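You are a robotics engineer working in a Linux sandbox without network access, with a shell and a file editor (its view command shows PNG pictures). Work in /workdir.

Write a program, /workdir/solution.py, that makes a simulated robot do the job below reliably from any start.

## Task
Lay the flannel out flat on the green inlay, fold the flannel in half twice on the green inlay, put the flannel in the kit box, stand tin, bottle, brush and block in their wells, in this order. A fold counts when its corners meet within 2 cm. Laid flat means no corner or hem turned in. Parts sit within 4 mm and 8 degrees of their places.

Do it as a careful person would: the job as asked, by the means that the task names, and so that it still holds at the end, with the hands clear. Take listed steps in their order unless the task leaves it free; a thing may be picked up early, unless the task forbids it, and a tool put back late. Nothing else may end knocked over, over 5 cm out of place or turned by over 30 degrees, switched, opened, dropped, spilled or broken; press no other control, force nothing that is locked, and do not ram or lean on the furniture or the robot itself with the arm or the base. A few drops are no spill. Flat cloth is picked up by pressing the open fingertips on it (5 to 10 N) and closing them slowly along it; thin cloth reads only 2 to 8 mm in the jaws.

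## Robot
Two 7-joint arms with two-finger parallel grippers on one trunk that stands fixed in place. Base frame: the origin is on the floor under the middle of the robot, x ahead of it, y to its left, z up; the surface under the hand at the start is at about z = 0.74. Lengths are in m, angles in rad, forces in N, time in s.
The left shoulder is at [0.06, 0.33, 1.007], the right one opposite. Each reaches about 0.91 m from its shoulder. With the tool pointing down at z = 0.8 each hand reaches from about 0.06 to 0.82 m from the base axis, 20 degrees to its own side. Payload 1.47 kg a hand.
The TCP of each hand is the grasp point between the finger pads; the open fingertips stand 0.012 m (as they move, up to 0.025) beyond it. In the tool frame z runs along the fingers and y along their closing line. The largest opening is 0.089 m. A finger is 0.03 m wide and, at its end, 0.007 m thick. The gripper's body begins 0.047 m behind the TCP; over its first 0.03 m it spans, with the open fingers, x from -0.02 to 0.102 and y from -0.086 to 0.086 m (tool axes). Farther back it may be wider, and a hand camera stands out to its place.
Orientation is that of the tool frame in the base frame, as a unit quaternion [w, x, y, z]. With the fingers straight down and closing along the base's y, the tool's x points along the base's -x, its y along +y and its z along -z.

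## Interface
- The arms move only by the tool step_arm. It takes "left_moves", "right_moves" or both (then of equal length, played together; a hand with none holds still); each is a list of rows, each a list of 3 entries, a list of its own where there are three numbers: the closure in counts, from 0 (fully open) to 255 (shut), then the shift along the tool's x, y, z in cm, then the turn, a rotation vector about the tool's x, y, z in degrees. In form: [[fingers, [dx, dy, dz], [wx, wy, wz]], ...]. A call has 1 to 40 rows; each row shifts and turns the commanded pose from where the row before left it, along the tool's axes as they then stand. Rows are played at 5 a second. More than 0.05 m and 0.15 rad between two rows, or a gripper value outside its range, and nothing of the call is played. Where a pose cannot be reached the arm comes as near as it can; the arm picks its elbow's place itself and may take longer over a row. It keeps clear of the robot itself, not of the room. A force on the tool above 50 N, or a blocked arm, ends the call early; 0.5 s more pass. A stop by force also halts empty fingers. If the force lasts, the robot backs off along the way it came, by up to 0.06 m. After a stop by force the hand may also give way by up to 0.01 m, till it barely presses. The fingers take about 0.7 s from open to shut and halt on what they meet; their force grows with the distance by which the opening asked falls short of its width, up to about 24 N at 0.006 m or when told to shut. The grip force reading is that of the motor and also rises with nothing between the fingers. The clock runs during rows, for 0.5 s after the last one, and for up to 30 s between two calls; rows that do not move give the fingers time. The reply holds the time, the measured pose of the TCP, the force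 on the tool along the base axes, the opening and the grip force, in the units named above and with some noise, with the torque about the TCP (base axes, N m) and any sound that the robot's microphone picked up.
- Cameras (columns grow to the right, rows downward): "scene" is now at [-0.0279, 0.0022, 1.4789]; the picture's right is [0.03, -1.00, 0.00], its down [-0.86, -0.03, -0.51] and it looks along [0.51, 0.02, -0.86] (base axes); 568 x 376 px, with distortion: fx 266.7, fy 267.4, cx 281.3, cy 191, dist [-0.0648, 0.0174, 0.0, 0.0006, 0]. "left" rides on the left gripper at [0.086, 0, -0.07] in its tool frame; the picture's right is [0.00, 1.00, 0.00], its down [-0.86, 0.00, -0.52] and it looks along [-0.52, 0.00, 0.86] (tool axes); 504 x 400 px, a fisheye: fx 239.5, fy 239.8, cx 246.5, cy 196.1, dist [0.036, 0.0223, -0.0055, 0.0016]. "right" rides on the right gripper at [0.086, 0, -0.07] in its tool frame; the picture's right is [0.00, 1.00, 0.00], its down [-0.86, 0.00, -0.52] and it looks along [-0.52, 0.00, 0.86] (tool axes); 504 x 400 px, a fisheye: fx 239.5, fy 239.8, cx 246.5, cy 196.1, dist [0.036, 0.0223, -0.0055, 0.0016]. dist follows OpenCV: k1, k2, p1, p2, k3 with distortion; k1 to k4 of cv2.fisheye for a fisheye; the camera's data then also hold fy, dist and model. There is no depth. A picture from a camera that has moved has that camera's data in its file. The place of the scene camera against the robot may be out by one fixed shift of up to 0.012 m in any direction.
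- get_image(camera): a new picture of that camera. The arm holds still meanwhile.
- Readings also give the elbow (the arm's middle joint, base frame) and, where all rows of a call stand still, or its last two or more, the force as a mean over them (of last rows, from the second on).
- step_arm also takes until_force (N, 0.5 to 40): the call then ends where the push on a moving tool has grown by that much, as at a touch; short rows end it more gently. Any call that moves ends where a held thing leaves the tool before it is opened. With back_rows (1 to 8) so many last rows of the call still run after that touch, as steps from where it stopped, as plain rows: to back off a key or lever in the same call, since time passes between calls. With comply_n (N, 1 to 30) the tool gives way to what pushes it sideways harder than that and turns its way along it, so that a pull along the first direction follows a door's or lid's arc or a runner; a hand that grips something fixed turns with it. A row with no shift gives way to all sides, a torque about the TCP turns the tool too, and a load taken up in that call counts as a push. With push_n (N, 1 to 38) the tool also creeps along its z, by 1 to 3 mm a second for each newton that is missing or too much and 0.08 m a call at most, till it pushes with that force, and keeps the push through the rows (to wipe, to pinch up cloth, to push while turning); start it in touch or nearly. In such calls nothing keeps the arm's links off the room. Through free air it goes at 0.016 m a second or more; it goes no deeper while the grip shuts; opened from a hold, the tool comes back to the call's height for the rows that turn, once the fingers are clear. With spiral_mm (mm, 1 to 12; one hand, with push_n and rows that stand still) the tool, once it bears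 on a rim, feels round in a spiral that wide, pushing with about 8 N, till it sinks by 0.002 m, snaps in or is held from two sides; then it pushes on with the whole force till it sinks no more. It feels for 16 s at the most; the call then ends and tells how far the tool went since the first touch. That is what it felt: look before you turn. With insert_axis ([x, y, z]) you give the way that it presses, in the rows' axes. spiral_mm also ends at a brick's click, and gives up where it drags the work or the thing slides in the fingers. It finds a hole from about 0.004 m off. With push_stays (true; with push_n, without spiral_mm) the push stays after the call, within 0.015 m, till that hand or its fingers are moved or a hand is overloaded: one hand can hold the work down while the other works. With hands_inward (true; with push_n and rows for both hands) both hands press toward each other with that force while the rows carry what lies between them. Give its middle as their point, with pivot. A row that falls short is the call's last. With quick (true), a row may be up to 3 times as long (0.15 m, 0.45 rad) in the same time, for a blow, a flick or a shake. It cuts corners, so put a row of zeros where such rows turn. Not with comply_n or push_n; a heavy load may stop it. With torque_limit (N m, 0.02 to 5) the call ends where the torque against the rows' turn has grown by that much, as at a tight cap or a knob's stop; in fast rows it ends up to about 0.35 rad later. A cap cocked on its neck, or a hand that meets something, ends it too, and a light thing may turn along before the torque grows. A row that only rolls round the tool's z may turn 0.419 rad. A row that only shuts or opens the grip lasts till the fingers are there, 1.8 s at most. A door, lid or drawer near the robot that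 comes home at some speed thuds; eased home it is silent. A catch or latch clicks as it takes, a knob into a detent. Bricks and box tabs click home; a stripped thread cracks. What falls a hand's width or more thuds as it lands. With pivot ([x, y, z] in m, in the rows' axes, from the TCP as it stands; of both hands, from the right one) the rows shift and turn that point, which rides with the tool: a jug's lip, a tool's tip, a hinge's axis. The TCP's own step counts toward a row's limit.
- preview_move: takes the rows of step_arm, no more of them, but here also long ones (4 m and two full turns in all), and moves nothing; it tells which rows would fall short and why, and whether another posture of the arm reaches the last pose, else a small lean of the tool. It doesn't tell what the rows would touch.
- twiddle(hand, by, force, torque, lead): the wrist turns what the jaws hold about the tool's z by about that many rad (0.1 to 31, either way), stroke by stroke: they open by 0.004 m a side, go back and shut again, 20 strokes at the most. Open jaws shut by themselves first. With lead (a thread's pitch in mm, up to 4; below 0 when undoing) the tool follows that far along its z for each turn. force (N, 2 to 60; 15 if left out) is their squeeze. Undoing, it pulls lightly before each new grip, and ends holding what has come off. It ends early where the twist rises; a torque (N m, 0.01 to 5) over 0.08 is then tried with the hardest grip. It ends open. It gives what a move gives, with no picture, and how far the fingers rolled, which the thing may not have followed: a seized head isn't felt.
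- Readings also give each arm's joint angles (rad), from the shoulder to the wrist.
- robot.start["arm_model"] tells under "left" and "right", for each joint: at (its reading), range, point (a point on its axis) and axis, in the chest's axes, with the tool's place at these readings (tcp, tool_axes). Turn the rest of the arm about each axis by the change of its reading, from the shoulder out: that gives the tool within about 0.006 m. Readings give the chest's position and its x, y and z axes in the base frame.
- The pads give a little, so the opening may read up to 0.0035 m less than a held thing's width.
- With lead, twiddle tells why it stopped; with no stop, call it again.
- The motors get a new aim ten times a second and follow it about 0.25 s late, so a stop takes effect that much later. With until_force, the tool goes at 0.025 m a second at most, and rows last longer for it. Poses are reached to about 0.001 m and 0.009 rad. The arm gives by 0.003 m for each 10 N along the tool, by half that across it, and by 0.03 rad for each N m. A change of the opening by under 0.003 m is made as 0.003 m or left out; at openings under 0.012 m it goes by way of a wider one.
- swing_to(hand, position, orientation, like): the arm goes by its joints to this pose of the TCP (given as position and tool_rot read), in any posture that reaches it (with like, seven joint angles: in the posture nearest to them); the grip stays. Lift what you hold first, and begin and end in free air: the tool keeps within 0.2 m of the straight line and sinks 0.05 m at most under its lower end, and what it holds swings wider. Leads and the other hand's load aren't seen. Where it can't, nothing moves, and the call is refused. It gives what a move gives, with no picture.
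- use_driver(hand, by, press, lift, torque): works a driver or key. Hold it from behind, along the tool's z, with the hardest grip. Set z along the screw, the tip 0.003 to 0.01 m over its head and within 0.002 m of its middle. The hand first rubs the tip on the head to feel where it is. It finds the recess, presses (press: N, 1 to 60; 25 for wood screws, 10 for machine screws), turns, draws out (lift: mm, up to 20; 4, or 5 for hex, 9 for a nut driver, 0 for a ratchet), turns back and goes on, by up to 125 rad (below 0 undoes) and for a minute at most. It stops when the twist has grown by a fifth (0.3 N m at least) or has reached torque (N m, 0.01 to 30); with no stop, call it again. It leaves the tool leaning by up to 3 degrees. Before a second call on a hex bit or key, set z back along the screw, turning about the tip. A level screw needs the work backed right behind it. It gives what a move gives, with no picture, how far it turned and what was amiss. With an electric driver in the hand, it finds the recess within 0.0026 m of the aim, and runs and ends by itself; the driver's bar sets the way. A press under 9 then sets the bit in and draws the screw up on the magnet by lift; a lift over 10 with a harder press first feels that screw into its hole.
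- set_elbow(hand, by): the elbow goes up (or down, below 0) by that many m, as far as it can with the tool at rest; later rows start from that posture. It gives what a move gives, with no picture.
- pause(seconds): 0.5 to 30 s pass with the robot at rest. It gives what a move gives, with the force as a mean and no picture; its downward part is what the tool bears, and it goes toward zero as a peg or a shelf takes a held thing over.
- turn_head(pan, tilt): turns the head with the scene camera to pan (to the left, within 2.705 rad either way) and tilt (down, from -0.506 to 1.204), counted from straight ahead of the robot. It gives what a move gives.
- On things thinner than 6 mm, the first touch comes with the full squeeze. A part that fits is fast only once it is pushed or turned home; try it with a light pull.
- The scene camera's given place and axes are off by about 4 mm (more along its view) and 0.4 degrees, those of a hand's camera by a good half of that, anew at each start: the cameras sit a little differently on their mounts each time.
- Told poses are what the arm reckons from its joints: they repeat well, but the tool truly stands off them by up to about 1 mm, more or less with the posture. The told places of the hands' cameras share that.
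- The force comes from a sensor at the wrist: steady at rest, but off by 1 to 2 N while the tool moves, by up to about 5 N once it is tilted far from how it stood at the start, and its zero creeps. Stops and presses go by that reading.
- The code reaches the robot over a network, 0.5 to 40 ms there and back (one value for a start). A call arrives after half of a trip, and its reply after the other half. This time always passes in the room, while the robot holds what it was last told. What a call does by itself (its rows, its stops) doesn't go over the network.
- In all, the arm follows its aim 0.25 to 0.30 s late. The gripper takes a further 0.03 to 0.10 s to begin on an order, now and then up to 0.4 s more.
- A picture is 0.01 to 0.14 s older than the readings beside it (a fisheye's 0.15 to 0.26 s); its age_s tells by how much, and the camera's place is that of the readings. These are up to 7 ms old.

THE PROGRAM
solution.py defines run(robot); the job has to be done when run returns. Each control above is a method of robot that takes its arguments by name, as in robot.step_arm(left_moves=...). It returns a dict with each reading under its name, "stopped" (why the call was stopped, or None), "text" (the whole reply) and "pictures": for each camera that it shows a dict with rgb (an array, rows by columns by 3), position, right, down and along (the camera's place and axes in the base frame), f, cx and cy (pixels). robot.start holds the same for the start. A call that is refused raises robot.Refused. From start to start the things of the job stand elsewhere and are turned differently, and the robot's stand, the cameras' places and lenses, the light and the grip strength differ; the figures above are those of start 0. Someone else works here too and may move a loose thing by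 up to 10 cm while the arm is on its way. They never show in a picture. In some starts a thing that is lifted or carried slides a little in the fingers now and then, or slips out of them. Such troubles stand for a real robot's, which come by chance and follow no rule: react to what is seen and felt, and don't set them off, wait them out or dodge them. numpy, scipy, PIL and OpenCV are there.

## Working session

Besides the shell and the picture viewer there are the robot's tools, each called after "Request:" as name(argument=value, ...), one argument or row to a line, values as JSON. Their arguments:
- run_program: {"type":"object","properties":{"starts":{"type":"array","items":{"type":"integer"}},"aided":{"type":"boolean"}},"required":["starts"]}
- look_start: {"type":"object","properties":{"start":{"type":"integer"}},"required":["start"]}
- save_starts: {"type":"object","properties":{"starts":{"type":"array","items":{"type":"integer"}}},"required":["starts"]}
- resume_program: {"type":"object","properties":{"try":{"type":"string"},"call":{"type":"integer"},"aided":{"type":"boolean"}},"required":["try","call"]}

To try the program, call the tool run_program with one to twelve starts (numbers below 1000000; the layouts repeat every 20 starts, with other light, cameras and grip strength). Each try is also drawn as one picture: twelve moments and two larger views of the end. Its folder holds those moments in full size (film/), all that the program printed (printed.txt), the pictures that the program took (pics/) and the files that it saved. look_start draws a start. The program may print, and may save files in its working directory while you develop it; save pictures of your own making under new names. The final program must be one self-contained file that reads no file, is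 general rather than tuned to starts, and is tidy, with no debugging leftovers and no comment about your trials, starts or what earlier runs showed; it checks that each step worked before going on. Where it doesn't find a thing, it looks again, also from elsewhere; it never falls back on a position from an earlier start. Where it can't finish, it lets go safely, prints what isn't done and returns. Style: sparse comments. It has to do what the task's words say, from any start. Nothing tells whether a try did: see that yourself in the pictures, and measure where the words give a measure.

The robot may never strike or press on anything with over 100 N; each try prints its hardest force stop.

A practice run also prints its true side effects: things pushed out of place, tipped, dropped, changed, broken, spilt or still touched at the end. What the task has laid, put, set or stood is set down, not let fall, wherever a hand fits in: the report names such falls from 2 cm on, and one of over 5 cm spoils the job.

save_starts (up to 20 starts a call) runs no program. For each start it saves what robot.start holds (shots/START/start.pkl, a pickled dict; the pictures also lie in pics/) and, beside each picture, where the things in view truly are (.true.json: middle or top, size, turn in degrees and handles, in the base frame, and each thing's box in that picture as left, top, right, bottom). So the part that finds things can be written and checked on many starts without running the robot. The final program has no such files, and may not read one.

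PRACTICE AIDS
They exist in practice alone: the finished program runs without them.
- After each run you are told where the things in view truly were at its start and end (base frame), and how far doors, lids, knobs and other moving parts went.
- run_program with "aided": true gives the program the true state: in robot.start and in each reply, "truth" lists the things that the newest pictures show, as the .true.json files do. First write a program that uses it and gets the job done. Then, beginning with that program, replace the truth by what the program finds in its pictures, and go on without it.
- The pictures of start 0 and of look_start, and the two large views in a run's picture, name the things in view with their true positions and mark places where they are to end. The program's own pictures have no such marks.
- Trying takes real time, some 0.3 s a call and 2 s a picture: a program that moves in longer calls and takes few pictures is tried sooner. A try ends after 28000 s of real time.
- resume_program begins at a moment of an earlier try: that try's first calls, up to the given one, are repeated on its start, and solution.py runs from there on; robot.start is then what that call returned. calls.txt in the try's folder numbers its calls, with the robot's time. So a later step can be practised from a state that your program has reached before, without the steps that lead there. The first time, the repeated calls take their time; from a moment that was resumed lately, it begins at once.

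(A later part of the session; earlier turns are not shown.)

View /tmp/a.png

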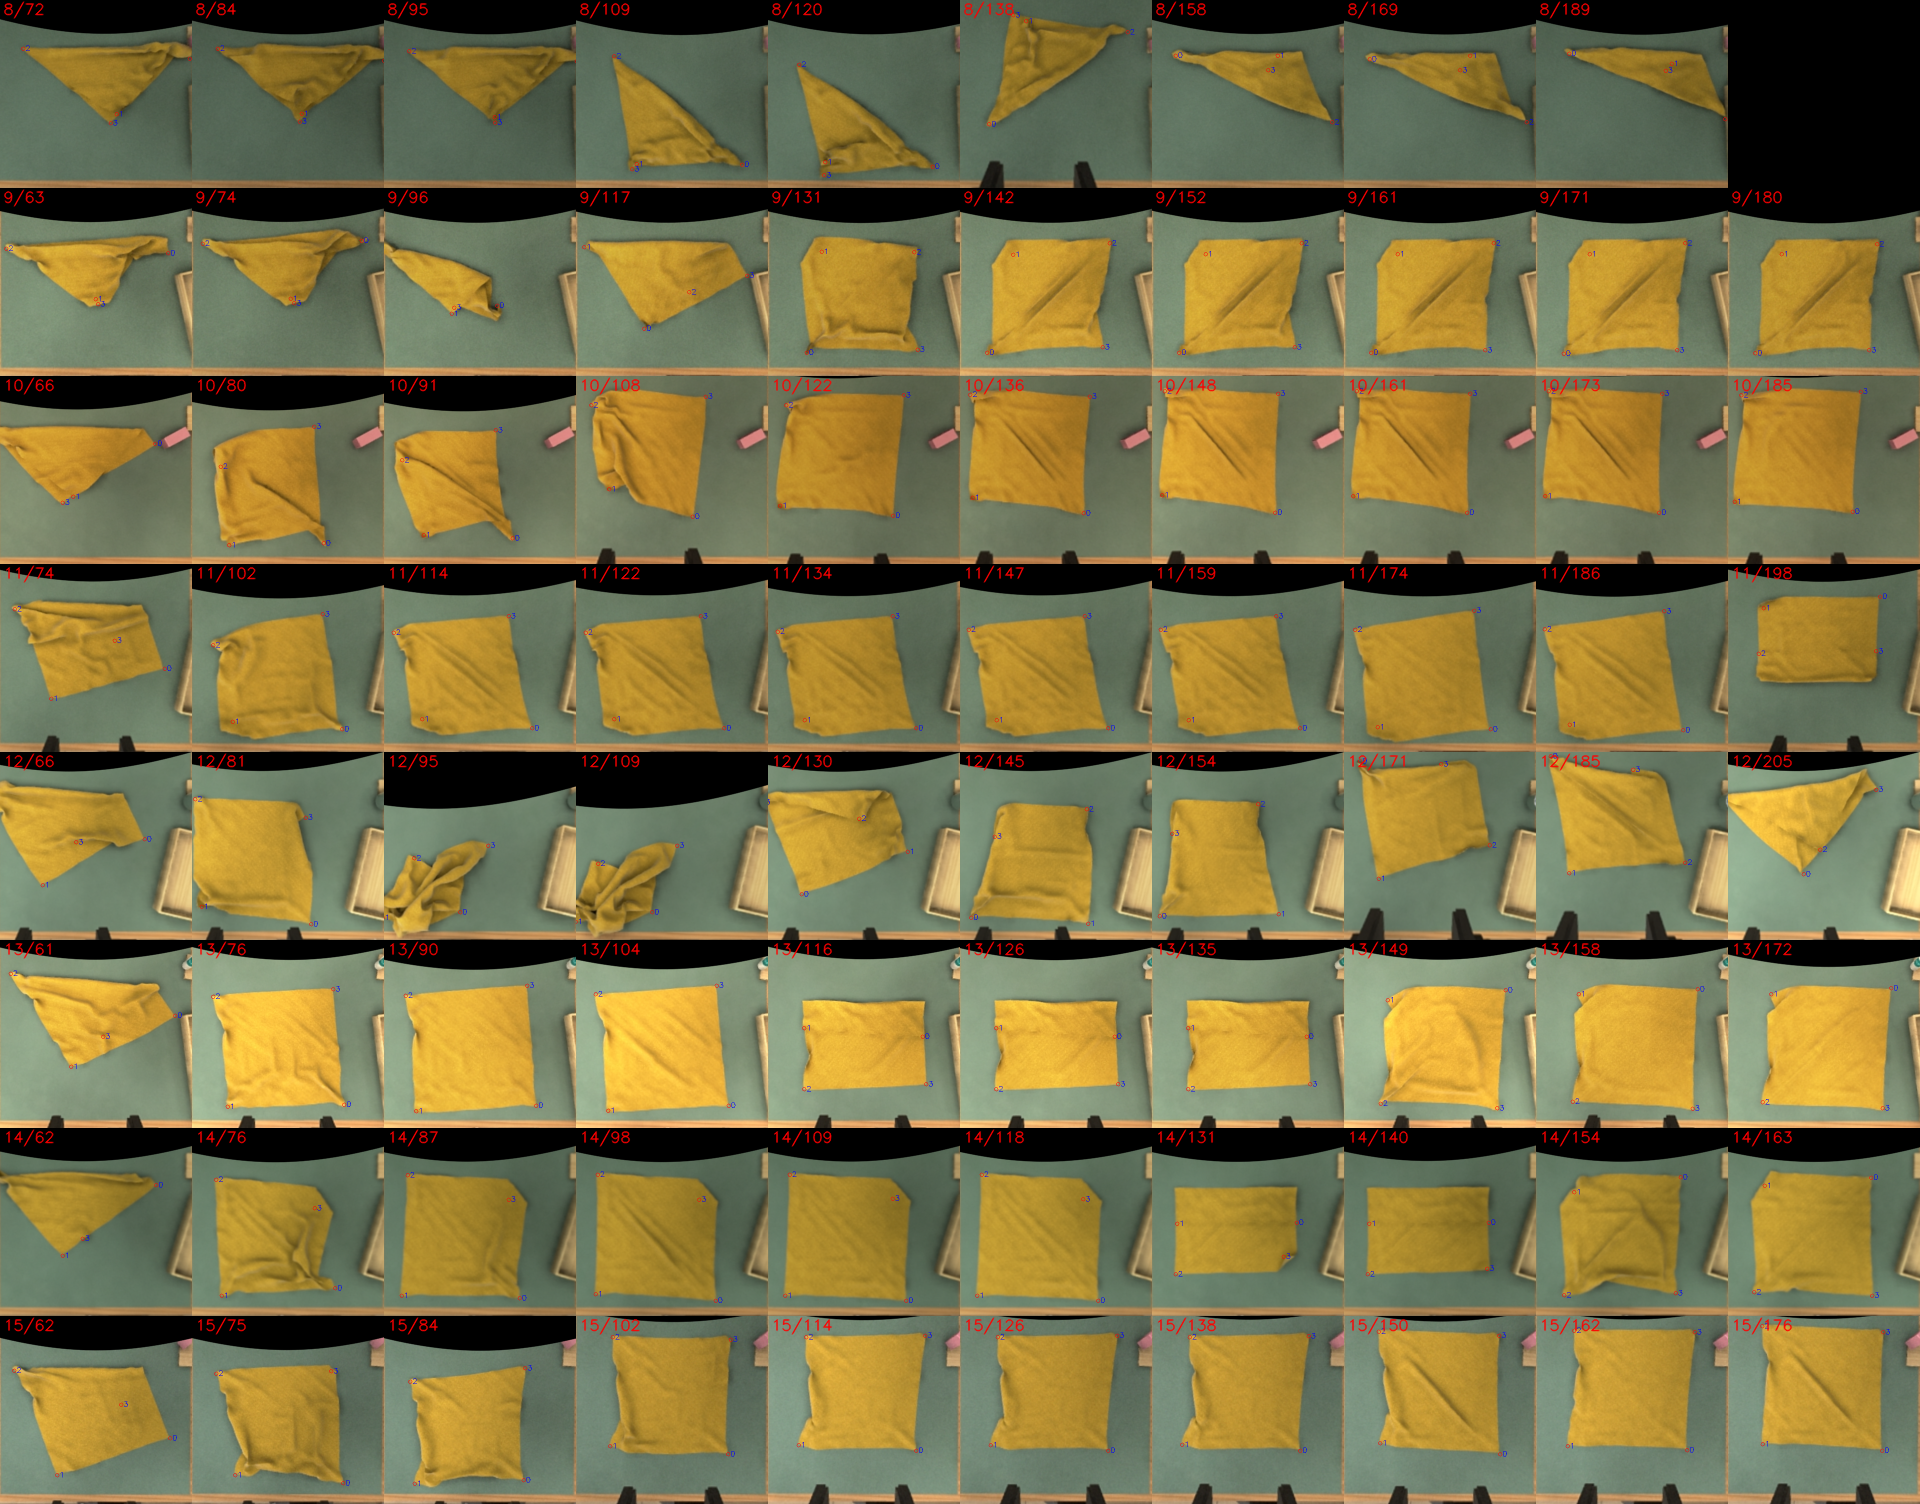

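```bash
cd /workdir && wc -l src/*.py && cat src/85_flannel.py
```

```text
    78 src/00_head.py
    67 src/10_cam.py
    50 src/20_kin.py
   237 src/30_rig.py
   210 src/40_table.py
    99 src/50_cloth.py
   110 src/60_box.py
   195 src/70_things.py
   132 src/72_scene.py
   260 src/75_stow.py
   187 src/80_pincers.py
   536 src/85_flannel.py
    18 src/90_run.py
  2179 total
# Ways of the fingertips while they lay hanging cloth down: distance along the table, and height.
CORNER, ROUNDS, ATTEMPTS = 0.042, 16, 5
LAY_FOLD = [(-0.24, 0.15), (-0.14, 0.115), (-0.07, 0.07), (-0.025, 0.033), (0.0, 0.008)]
LAY_IN_BOX = [(-0.13, 0.14), (-0.05, 0.11), (0.0, 0.07), (0.035, 0.035), (0.058, 0.016)]
FLIPS = [(0, 0), (0, 180), (180, 0), (180, 180)]


def ridge(a, b):
    """Pairs of spots to pinch just within two hems, each pair a little deeper."""
    return [(a - inset * unit(a - b), b + inset * unit(a - b)) for inset in (0.013, 0.018, 0.024)]


class Flannel:
    """Lays the flannel flat, folds it twice and puts it in the box."""

    def __init__(self, scene):
        self.scene, self.table, self.rig = scene, scene.table, scene.rig
        self.hands = Pincers(scene)
        self.home = self.work_place()
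        self.let_go_at, self.thick = [], []

    def work_place(self):
        """The middle of the flat flannel: as near to the right hand as the things beside the inlay allow."""
        edge = np.array([(x, -SIDE / 2, self.table.z + 0.02) for x in np.linspace(-0.17, 0.19, 19)])
        for dy in np.arange(-0.03, 0.0701, 0.01):
            home = self.table.mid + (np.clip(0.47 - self.table.mid[0], -0.06, -0.01), dy)
            if self.scene.distance(edge + at(home, 0)).min() > 0.055:
                break
        return home

    def see(self, hand, xy, height=0.42, thickness=0.003):
        """The silhouette from straight above a place, and whether all of it shows."""
        for heading in (0, -90 * SIDES[hand], 90 * SIDES[hand]):
            cam = self.table.view(hand, xy - 0.1 * height * toward(heading), height, heading, 10.0, 0.04)
            if cam:
                mask, known = cloth_plan(self.table, cam, thickness)
                if mask.sum() * self.table.grid.cell ** 2 < 0.002:
                    break
                return Shape(self.table.grid, mask), not (grow(mask, 2) & ~known).any()
        return None, False

    def overview(self, xy=None, height=0.42, thickness=0.003):
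        """The whole silhouette, looked for in other places too if it isn't at the expected one."""
        spots = [self.home if xy is None else xy, self.table.mid + (0, 0.15), self.scene.box.mid, self.table.mid]
        for spot in spots:
            for _ in range(3):
                hand = 'left' if spot[1] > self.table.low[1] + 0.08 else 'right'
                self.table.park(*set(HANDS) - {hand})
                shape, whole = self.see(hand, spot, height, thickness)
                if shape is None:
                    break
                if whole and norm(shape.mid - spot) < 0.25 * height:
                    return shape
                spot, height = shape.mid, 0.46
            if shape:
                return shape
        raise Trouble('the flannel is not to be seen')

    def closer(self, shape, hand, tip):
        """The silhouette and a tip of it as a hovering hand sees them; no tip if it has gone."""
        mask, known = cloth_plan(self.table, self.table.look(hand))
        near = known & (np.linalg.norm(self.table.grid.xy - tip, axis=-1) < 0.09)
        if not (mask & near).any():
            return shape, None
        shape = Shape(self.table.grid, largest(np.where(near, mask, shape.mask)))
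        for places, reach in (([place for place, _, _ in shape.tips(155)], 0.03), (shape.line, 0.02)):
            seen = min(places, key=lambda place: norm(place - tip), default=tip + 1)
            if norm(seen - tip) < reach:
                return shape, seen
        return shape, None

    def unmoved(self, shape, poses, thickness=0.003):
        """Whether the hovering hands see the flannel where it was."""
        for hand, (p, _) in poses.items():
            mask, known = cloth_plan(self.table, self.table.look(hand), thickness)
            near = known & (np.linalg.norm(self.table.grid.xy - p[:2], axis=-1) < 0.11)
            if shrink((mask ^ shape.mask) & near, 2).sum() * self.table.grid.cell ** 2 > 0.00015:
                return False
        return True

    def pinch_tips(self, shape, tips, offsets, headings, staying=None):
        """Pinch the flannel at some offsets from its tips, as seen from close by."""
        def poses(deeper):
            spots = {h: shape.pinch_near(tips[h] + offsets[h], across(toward(headings[h])), PINCH, 0.7) for h in tips}
            return {h: self.hands.pose(h, xy + deeper * unit(shape.mid - xy), 0.004, headings[h]) for h, xy in spots.items()}

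        tips = dict(tips)
        if not self.hands.hover(poses(0.0)):
            return False
        for hand in tips:
            shape, tips[hand] = self.closer(shape, hand, tips[hand])
            if tips[hand] is None:
                return False
        return self.hands.pinch([poses(deeper) for deeper in (0.0, 0.006, 0.014)], 8, staying=staying)

    def draw_out(self, shape, tips):
        """Hang the flannel from the first thin tip that the left hand can take and draw it out across the inlay."""
        hands, way = self.hands, toward(58)
        start = self.home + (-0.12, -0.16)
        for (tip, inward, _), skew, flip in itertools.product(tips, (0, 20, -20), (0, 180)):
            heading = bearing(-inward) + flip + skew
            try:
                pinch = {'left': hands.pose('left', tip + 0.02 * inward, 0.004, heading)}
                stages = [hands.raised(pinch, 0.2)] + [
                    {'left': hands.pose('left', start + u * way, z, 58 + flip + skew)}
                    for u, z in ((0.0, 0.445), (0.39, 0.045), (0.45, 0.011))]
            except Unreachable:
                continue
            if abs(wrap(heading - self.rig.azimuth('left', tip))) < 160 and hands.feasible(stages, pinch):
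                if not self.pinch_tips(shape, {'left': tip}, {'left': 0.0}, {'left': heading}):
                    return False
                if self.rig.width('left') > TWO_LAYERS and len(self.thick) < 2:
                    self.thick.append(tip)
                    return False
                self.thick = []
                return hands.go(stages, 0.04)
        return False

    def lay_flat(self, hold, end, side, span=None, drop=0.27):
        """Stages that hang the flannel from a hold and lay it out to an end, ahead (side 1) or toward the robot."""
        span = span or hold.span
        shoulder = self.rig.chain['right'].point[0]
        farthest = shoulder[0] + np.sqrt(0.79 ** 2 - (end[1] - 0.115 - shoulder[1]) ** 2)
        run = np.array([np.clip(end[0] - side * (drop + 0.14), 0.24, farthest) - end[0], 0.0])
        hang = (end + run, drop + 0.075, 90)
        rise = [self.hands.pair(hold, hold.mid, 0.12, hold.angle), *self.hands.glide(hold, (hold.mid, 0.12, hold.angle), hang)]
        way = [(1.0, hang[1]), (0.98, drop + 0.02), (0.55, drop - 0.055), (0.3, 0.42 * drop), (0.08, 0.022), (0.0, 0.007)]
        return rise, [self.hands.pair(hold, end + u * run, z, 90, span) for u, z in way]

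    def hang_and_lay(self, end, side, slack):
        """Lift what both hands hold, take up the slack between them and lay it out."""
        hands, rig = self.hands, self.rig
        hold = Hold(hands.poses())
        if not hands.go(self.lay_flat(hold, end, side)[0], 0.04, rest=2):
            return False
        span = hold.span
        if slack > 0.008:
            before = norm(rig.place('left') - rig.place('right'))
            felt = rig.move(hands.ways(self.lay_flat(hold, end, side, span + slack)[1][:1]), 0.02, until_force=2.0)
            span += norm(rig.place('left') - rig.place('right')) - before - (0.006 if felt else 0.0)
        if not hands.holding() or not hands.go(self.lay_flat(hold, end, side, span)[1]):
            return False
        self.let_go_at = [rig.place(h)[:2] for h in HANDS]
        return True

    def spread_end(self, side):
        middle = np.clip(0.46 + 0.08 * side, self.table.mid[0] - 0.055, self.table.mid[0] + 0.05)
        return np.array([middle + side * 0.113, self.home[1]])

    def spread(self, shape, tips, inward, headings, side):
        """Hang the flannel from the ends of a hem, lay it out and smooth those corners outward."""
        hands = self.hands
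        if not self.pinch_tips(shape, tips, {h: CORNER * inward[h] for h in HANDS}, headings, inward):
            return False
        if not self.hang_and_lay(self.spread_end(side), side, SIDE - 0.004 - norm(tips['left'] - tips['right'])):
            return False
        hands.press(HANDS, OPENING, 5, {h: unit((-side, -SIDES[h])) for h in HANDS})
        hands.lift(HANDS, 0.1)
        return True

    def likely_corners(self, shape):
        """The tips of a heap, first those that are near and look right-angled at any scale."""
        def cost(tip):
            misfit = sum(abs(shape.cover(tip[0], radius) - 0.24) for radius in (0.03, 0.06, 0.09))
            return misfit + 0.5 * tip[0][0] + sum(norm(tip[0] - spot) < 0.07 for spot in self.thick)

        return sorted(shape.tips(), key=cost)

    def shoulders(self, shape, held):
        """Where the hems that run from the far tip of a drawn-out flannel turn into its flanks, the better one first."""
        reach = np.linalg.norm(shape.line - held, axis=1)
        far = shape.line[np.argmax(reach)]
        aside = (shape.line - held) @ across(unit(far - held))
        usable = (np.linalg.norm(shape.line - far, axis=1) > 0.085) & (reach > reach.max() - 0.15)
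        scores = [np.where(usable & (side * aside > 0), side * (aside - 0.008) + 0.45 * reach, 0) for side in (1, -1)]
        return [shape.line[np.argmax(score)] for score in sorted(scores, key=np.max, reverse=True) if score.any()]

    def open_heap(self, shape):
        """Draw the flannel out by a corner, take a hem across from it, and spread it between the two."""
        hands = self.hands
        tips = self.likely_corners(shape)
        for last in (False, True):
            if not self.draw_out(shape, tips):
                return False
            held = self.rig.place('left')[:2]
            views = (self.table.view('right', held + offset, 0.34, -45, 0.0, 0.04) for offset in ((-0.11, -0.33), (-0.1, -0.38)))
            cam = next(filter(None, views), None)
            mask = cloth_plan(self.table, cam)[0] if cam else None
            if cam is None or mask.sum() < 500:
                return False
            shape = Shape(self.table.grid, mask)
            tips = sorted(shape.tips(150), key=lambda tip: -norm(tip[0] - held))
            if last or not tips or norm(tips[0][0] - held) > 0.32:
                break
            hands.release(['left'], 0.02 * toward(58))
            self.table.park('right')
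        end = np.array([np.clip(0.57, self.table.mid[0] + 0.07, self.table.mid[0] + 0.17), self.home[1] + 0.03])
        shoulders = self.shoulders(shape, held)
        for tip in shoulders:
            heading = self.second_heading(tip, end)
            if heading is None or not self.pinch_tips(shape, {'right': tip}, {'right': 0.0}, {'right': heading}):
                continue
            if self.rig.width('right') > 0.003 and tip is not shoulders[-1]:
                hands.unpinch(['right'])
            elif self.hang_and_lay(end, 1, 0.35 - Hold(hands.poses()).span):
                hands.release(HANDS, (0.02, 0.0))
                return True
            else:
                break
        return False

    def second_heading(self, tip, end):
        """How the right hand can pinch a tip, so that both hands can then lay the flannel out."""
        hands = self.hands
        for flip in (0, 180):
            heading = bearing(self.rig.place('left')[:2] - tip) + flip
            try:
                pinch = {'left': hands.poses()['left'], 'right': hands.pose('right', tip, 0.004, heading)}
                if hands.feasible(sum(self.lay_flat(Hold(pinch), end, 1), []), pinch):
                    return heading
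            except Unreachable:
                pass
        return None

    def hems(self, shape, quad):
        """Pairs of tips that look like the two ends of one hem, the likeliest first."""
        tips = shape.tips(130)
        if shape.area > 0.75 * SIDE ** 2:
            tips = [(shape.nearest(corner), unit(quad.mid - corner), 90 + 2500 * norm(shape.nearest(corner) - corner))
                    for corner in quad.corners]
        found = []
        for a, b in itertools.combinations(tips, 2):
            length, bulge = norm(a[0] - b[0]), shape.bulge(a[0], b[0])
            if 0.23 < length < 0.335 and bulge < 0.04:
                cost = 8 * abs(length - SIDE + 0.004) + 6 * bulge + (abs(a[2] - 92) + abs(b[2] - 92)) / 200
                cost += 0.2 * sum(norm(end[0] - spot) < 0.07 for end in (a, b) for spot in self.let_go_at)
                found.append((cost, a, b))
        return [(a, b) for _, a, b in sorted(found, key=lambda hem: hem[0])]

    def plan_spread(self, shape, quad):
        """The likeliest hem that the hands can take, as the arguments of spread."""
        hands = self.hands
        for ends in self.hems(shape, quad):
            for a, b in sorted((ends, ends[::-1]), key=lambda pair: pair[1][0][1] - pair[0][0][1]):
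                e = unit(a[0] - b[0])
                side = 1 if across(e) @ (shape.mid - a[0]) > 0 else -1
                tips, inward = {'left': a[0], 'right': b[0]}, {}
                for hand, (_, _, angle) in zip(HANDS, (a, b)):
                    slant = np.radians(np.clip(angle, 50, 90) / 2)
                    inward[hand] = side * across(e) * np.sin(slant) - SIDES[hand] * e * np.cos(slant)
                for skew, flips in itertools.product((0, 20, -20), FLIPS) if abs(wrap(bearing(e) - 90)) < 115 else []:
                    headings = {h: bearing(-inward[h]) + flip + skew * (h == 'right') for h, flip in zip(HANDS, flips)}
                    try:
                        wide, shut = ({h: hands.pose(h, tips[h] + depth * inward[h], 0.004, headings[h]) for h in HANDS}
                                      for depth in (CORNER, CORNER + PINCH / 2))
                        stages = self.lay_flat(Hold(shut), self.spread_end(side), side)
                    except Unreachable:
                        continue
                    if hands.feasible([shut, *stages[0], *stages[1]], wide):
                        return tips, inward, headings, side
        return None

    def smooth(self, shape, spots, shifts, thickness=0.003):
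        """Press the flannel at two spots and slide the fingers on by some shifts; tells whether the hands could."""
        hands, order = self.hands, np.argsort(-spots[:, 1])
        line = bearing(np.subtract(*spots[order]))
        for turns in itertools.product((90, -90, 0, 180), repeat=2):
            try:
                down, out = ({h: hands.pose(h, spots[i] + slide * shifts[i], thickness, line + by)
                              for h, i, by in zip(HANDS, order, turns)} for slide in (0, 1))
            except Unreachable:
                continue
            if hands.feasible([out, hands.raised(out, 0.09)], down):
                if hands.hover(down, 0.02) and self.unmoved(shape, down, thickness):
                    self.rig.move(hands.ways([down]), 0.03)
                    self.rig.move(hands.ways([down] * 2 + [out] * 3), 0.003, push_n=6)
                    hands.lift(HANDS, 0.09, step=0.02)
                return True
        return False

    def stretch(self, shape):
        """Smooth opposite corners outward to where they belong, for as long as that helps."""
        misfit = np.inf
        for _ in range(4):
            quad = Quad(shape)
            shifts = quad.shifts(SIDE)
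            if np.abs(shifts).max() < 0.004 or norm(shifts) > 0.9 * misfit or not self.is_open(shape):
                break
            ends, misfit = np.argmin(quad.diagonals) + np.array([0, 2]), norm(shifts)
            spots = np.array([shape.nearest(quad.corners[k]) - 0.03 * quad.outward[k] for k in ends])
            if not self.smooth(shape, spots, shifts[ends] + 0.003 * quad.outward[ends]):
                break
            shape = self.overview()
        return shape

    def wipe_open(self, shape, quad, k):
        """Pin the flannel with one finger while the other one wipes a turned-in corner outward."""
        hands, out = self.hands, quad.outward[k]
        start = quad.corners[k] - (0.022 + 2 * max(quad.gaps[k], 0.012)) * out
        for hand, by in itertools.product(HANDS if start[1] > self.home[1] else HANDS[::-1], (90, -90)):
            try:
                down = {hand: hands.pose(hand, start, 0.003, bearing(out) + by, 2 * out)}
            except Unreachable:
                continue
            p, R = down[hand]
            self.table.park(*set(HANDS) - {hand})
            if abs(wrap(bearing(out) + by - self.rig.azimuth(hand, start))) < 150 and hands.feasible(
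                    [{hand: (p + at(0.035 * out, 0), R, 0.08)}], down):
                if hands.hover(down, 0.014) and self.unmoved(shape, down):
                    self.rig.move(hands.ways([down]), 0.03)
                    hands.wipe(hand, out)
                return

    def wipe_corners(self, shape, places):
        """Wipe the corners at some places, each for as long as it helps."""
        quad = Quad(shape)
        for place in places:
            for _ in range(3):
                before = quad.gaps[quad.corner_at(place)]
                self.wipe_open(shape, quad, quad.corner_at(place))
                shape = self.overview()
                quad = Quad(shape)
                if not 0.01 < quad.gaps[quad.corner_at(place)] < before - 0.004:
                    break
        return shape

    def suspects(self, quad):
        """The corners that seem to be turned in, or whose hem does, the worst first."""
        lack = quad.gaps + 0.7 * np.maximum(SIDE - 0.008 - np.minimum(quad.sides, np.roll(quad.sides, 1)), 0)
        return [quad.corners[k] for k in np.argsort(-lack) if lack[k] > 0.011]

    def turn_over(self, shape, place):
        """Lay the flannel on its other face, where what was turned under at a corner can be wiped open."""
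        quad = Quad(shape)
        k = quad.corner_at(place)
        for hem in sorted((k, k - 1), key=lambda i: -abs(quad.middles[i][0] - quad.mid[0])):
            a, b = sorted((shape.nearest(0.27 * quad.corners[(hem + i) % 4] + 0.73 * quad.corners[(hem + j) % 4])
                           for i, j in ((0, -1), (1, 2))), key=lambda end: -end[1])
            side = -1 if across(a - b) @ (quad.mid - a) > 0 else 1
            end = self.spread_end(-side) + (side * 0.226, 0)
            if self.drape(shape, ridge(a, b), lambda hold: self.lay_flat(hold, end, side, drop=0.21), (0.02 * side, 0)):
                self.let_go_at = [self.rig.place(h)[:2] for h in HANDS]
                shape = self.overview()
                quad = Quad(shape)
                trailing = np.argsort(side * quad.corners[:, 0])[:2]
                blunt = [i for i in trailing if quad.gaps[i] > 0.01]
                return self.wipe_corners(shape, quad.corners[blunt or trailing])
            shape = self.overview()
            if not self.is_open(shape):
                break
        return shape

    def fetch(self, shape):
        """Bring the flannel back onto the inlay."""
        hands, grid = self.hands, self.table.grid
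        hand = 'left' if shape.mid[1] > self.table.low[1] + 0.1 else 'right'
        inside = np.minimum(ndimage.distance_transform_edt(shape.mask) * grid.cell, 0.03)[shape.mask]
        spots = grid.xy[shape.mask]
        level = np.minimum(self.scene.distance(np.c_[spots, np.full(len(spots), self.table.z + Box.RIM)]), 0.022)
        spot = spots[np.argmax(inside + level - 0.02 * np.linalg.norm(spots - shape.mid, axis=1))]
        for heading in self.rig.azimuth(hand, spot) + np.array([0, 60, -60, 120, -120]):
            pinch = {hand: hands.pose(hand, spot, 0.004, heading)}
            if hands.feasible([hands.raised(pinch, 0.05), hands.raised(pinch, 0.2)], pinch) and hands.hover(pinch):
                self.rig.move(hands.ways([pinch]), 0.005, until_force=4)
                hands.pinch([{hand: hands.poses()[hand]}] * 2, 8)
                hands.go([{hand: hands.pose(hand, spot, 0.2, heading)}])
                return

    def is_open(self, shape):
        quad = Quad(shape)
        on_inlay = all(self.table.on_inlay(corner, -0.008) for corner in quad.corners)
        return on_inlay and shape.area > 0.7 * SIDE ** 2 and quad.sides.min() > 0.215 and quad.blunt < 0.06

    def is_flat(self, shape, leeway=1.0):
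        quad = Quad(shape)
        return max(np.abs(quad.sides - SIDE).max() / 0.014, quad.blunt / 0.013, quad.stray / 0.012) < leeway

    def flatten(self, shape):
        """Work the flannel until it lies flat and square; gives its silhouette."""
        spreads = turns = 0
        for _ in range(ROUNDS):
            try:
                if self.is_open(shape):
                    shape = self.stretch(shape)
                    if shape.area > 0.82 * SIDE ** 2 and self.suspects(Quad(shape)):
                        shape = self.stretch(self.wipe_corners(shape, self.suspects(Quad(shape))))
                    if self.is_open(shape) and self.is_flat(shape, 1 + 0.15 * turns):
                        return shape
                    if self.is_open(shape) and shape.area > 0.82 * SIDE ** 2 and turns % 3 < 2:
                        quad = Quad(shape)
                        shape, spreads = self.turn_over(shape, (self.suspects(quad) or quad.corners)[0]), 0
                    turns += 1
                plan = shape.area > (0.42, 0.6, 9)[spreads] * SIDE ** 2 and self.plan_spread(shape, Quad(shape))
                spreads = spreads + 1 if plan else 0
                if plan:
                    done = self.spread(shape, *plan)
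                elif self.table.on_inlay(shape.mid, 0.04):
                    done = self.open_heap(shape)
                else:
                    done = self.fetch(shape)
            except Unreachable:
                done = False
            if not done:
                self.hands.abandon(self.home)
            shape = self.overview()
        raise Trouble('the flannel does not lie flat')

    def drape(self, shape, spots, stages, onward, apart=0.0, taken=None):
        """Pinch a ridge up between two spots, go through the stages(hold) that lift and lay it, and let it go."""
        hands, e = self.hands, unit(np.subtract(*spots[0]))
        for flips in [(0, 180)] if apart else FLIPS:
            try:
                tries = [{h: hands.pose(h, xy, 0.003, bearing(e) + flip, -SIDES[h] * apart * e)
                          for h, xy, flip in zip(HANDS, ends, flips)} for ends in spots]
                if not hands.feasible(sum(stages(Hold(tries[0], apart)), []), tries[0]):
                    continue
            except Unreachable:
                continue
            try:
                if hands.hover(tries[0]) and self.unmoved(shape, tries[0]) and hands.pinch(tries, 9, taken):
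                    rise, lay = stages(Hold(hands.poses(), apart))
                    if hands.go(rise, 0.03, rest=2) and hands.go(lay, 0.028):
                        hands.release(HANDS, onward)
                        return True
            except Unreachable:
                pass
            hands.abandon(self.home)
            break
        return False

    def lay_folded(self, hold, mid, angle, rolls):
        """Stages that hang the flannel in two halves from a hold and lay it down with the fold at a place."""
        hands, onward = self.hands, toward(angle - 90)
        rise = [hands.pair(hold, hold.mid, z, hold.angle) for z in (0.09, 0.17)]
        rise += hands.glide(hold, (hold.mid, 0.175, hold.angle), (mid + LAY_FOLD[0][0] * onward, 0.175, angle))
        return rise, [hands.pair(hold, mid + u * onward, z, angle, roll=roll) for (u, z), roll in zip(LAY_FOLD, rolls)]

    def fold_once(self, shape):
        quad = Quad(shape)
        k = quad.facing(toward(88))
        ends = quad.middles[[k, k - 2]] + 0.004 * across(unit(quad.middles[k] - quad.mid))
        mid = self.home + (0.01, 0) + 0.06 * toward(-65)
        self.drape(shape, ridge(*ends), lambda hold: self.lay_folded(hold, mid, 25, (0, 0, 5, 10, 15)), 0.02 * toward(-65))
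        return self.overview(mid - 0.06 * toward(-65), 0.42, 0.005)

    def align(self, shape):
        return shape

    def fold_twice(self, shape):
        quad = Quad(shape)
        k = min(np.argsort(quad.sides)[2:], key=lambda side: -quad.middles[side] @ toward(115))
        hem, e = quad.middles[k], across(unit(quad.middles[k - 1] - quad.middles[k - 3]))
        e *= np.sign(e @ toward(115))
        spots = [(hem - inset * e, hem - 0.146 * e) for inset in (0.004, 0.002, 0.006, 0.0)]
        mid = self.home + (0.09, -0.05)

        def taken(hand):
            return hand == 'right' or self.is_lifted(hand, hem - 0.008 * e)

        self.drape(shape, spots, lambda hold: self.lay_folded(hold, mid, 90, (0,) * 5), (0, 0), 15.0, taken)
        return self.overview(mid - (0.055, 0), 0.26, 0.008)

    def is_lifted(self, hand, xy):
        """Whether a hand sees the bare inlay at a place under its pinch."""
        cam = self.table.look(hand)
        spots = [at(xy + 0.003 * toward(angle), self.table.z + 0.002) for angle in range(0, 360, 45)]
        return np.median(cam.sample(cam.red, np.array(spots))) < 0.2

    def is_folded(self, shape, times):
        """Whether the silhouette is as small and trim as it is when the corners meet."""
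        quad = Quad(shape)
        short, long = np.sort(quad.sides).reshape(2, 2)
        over = np.r_[2 * (short - SIDE / 2), long - SIDE if times == 1 else 2 * (long - SIDE / 2)]
        return over.min() > -0.025 and over.max() < 0.03 and quad.blunt < 0.016 and quad.stray < 0.014

    def scoop(self, poses, back):
        """Close on a fold from beyond it, with the inner fingers staying where they stand."""
        hands = self.hands
        self.rig.move(hands.ways([hands.raised(poses, 0.035, 0.036), poses]), 0.02)
        hands.press(HANDS, [0.036, 0.036, 0.03, 0.025, 0.019, 0.0135, 0, 0, 0], 7, {h: 0.9 * back for h in HANDS})

    def into_box(self, shape):
        """Take the folded flannel by its fold and slide it into the box over the near rim."""
        hands, box, quad = self.hands, self.scene.box, Quad(shape)
        k = quad.facing(toward(0))
        e = unit(quad.corners[(k + 1) % 4] - quad.corners[k])
        back, bay = across(e), box.world(Box.BAY)
        poses = {h: hands.pose(h, quad.middles[k] + 0.013 * back + SIDES[h] * 0.069 * e, 0.006,
                               bearing(SIDES[h] * e), 7 * back - SIDES[h] * 15 * e) for h in HANDS}

        def stages(hold, angle, height, sway, roll):
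            onward = toward(angle - 90)
            lifted, over = (hold.mid + 0.1 * back, height, hold.angle), (bay + LAY_IN_BOX[0][0] * onward, height, angle)
            rise = [hands.pair(hold, hold.mid + u * back, z, hold.angle) for u, z in ((0.01, 0.045), (0.05, 0.12), (0.1, 0.19))]
            carry = [hands.pair(hold, *lifted, roll=roll), *hands.glide(hold, lifted, over, roll=roll, sway=sway)]
            lay = [hands.pair(hold, bay + u * onward, z, angle, roll=roll * share, sway=sway)
                   for (u, z), share in zip(LAY_IN_BOX, (1.0, 0.8, 0.6, 0.4, 0.3))]
            return rise, carry, lay

        square = wrap(box.yaw - 85, 90) + 85
        for way in itertools.product(square + np.array([0, 5, -5, 10, -10]), (0.26, 0.22), (0, 10, 18), (0, 15, 30, 40)):
            try:
                if not hands.feasible(sum(stages(Hold(poses, 15.0), *way), []), poses):
                    continue
                if not hands.hover(poses, 0.036) or not self.unmoved(shape, poses, 0.008):
                    return
                self.scoop(poses, back)
                hold = Hold(hands.poses(), 15.0)
                hold.span -= 0.004
                rise, carry, lay = stages(hold, *way)
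            except Unreachable:
                continue
            if hands.go(rise, 0.03) and hands.go(carry, 0.03) and hands.go(lay, 0.02, until_force=12):
                hands.release()
                return
            break
        hands.abandon(self.home)

    def is_in_box(self, shape):
        return np.abs(self.scene.box.local(shape.line) - Box.BAY).max() < 0.106 and self.is_folded(shape, 2)

    def put_away(self):
        shape = self.overview()
        for _ in range(ATTEMPTS):
            shape = self.align(self.fold_once(self.flatten(shape)))
            if not self.is_folded(shape, 1):
                continue
            shape = self.fold_twice(shape)
            if not self.is_folded(shape, 2):
                continue
            self.scene.find_box()
            self.into_box(shape)
            shape = self.overview(self.scene.box.world(Box.BAY), 0.3, 0.016)
            if self.is_in_box(shape):
                return
        raise Trouble('the flannel is not folded in the box')
```

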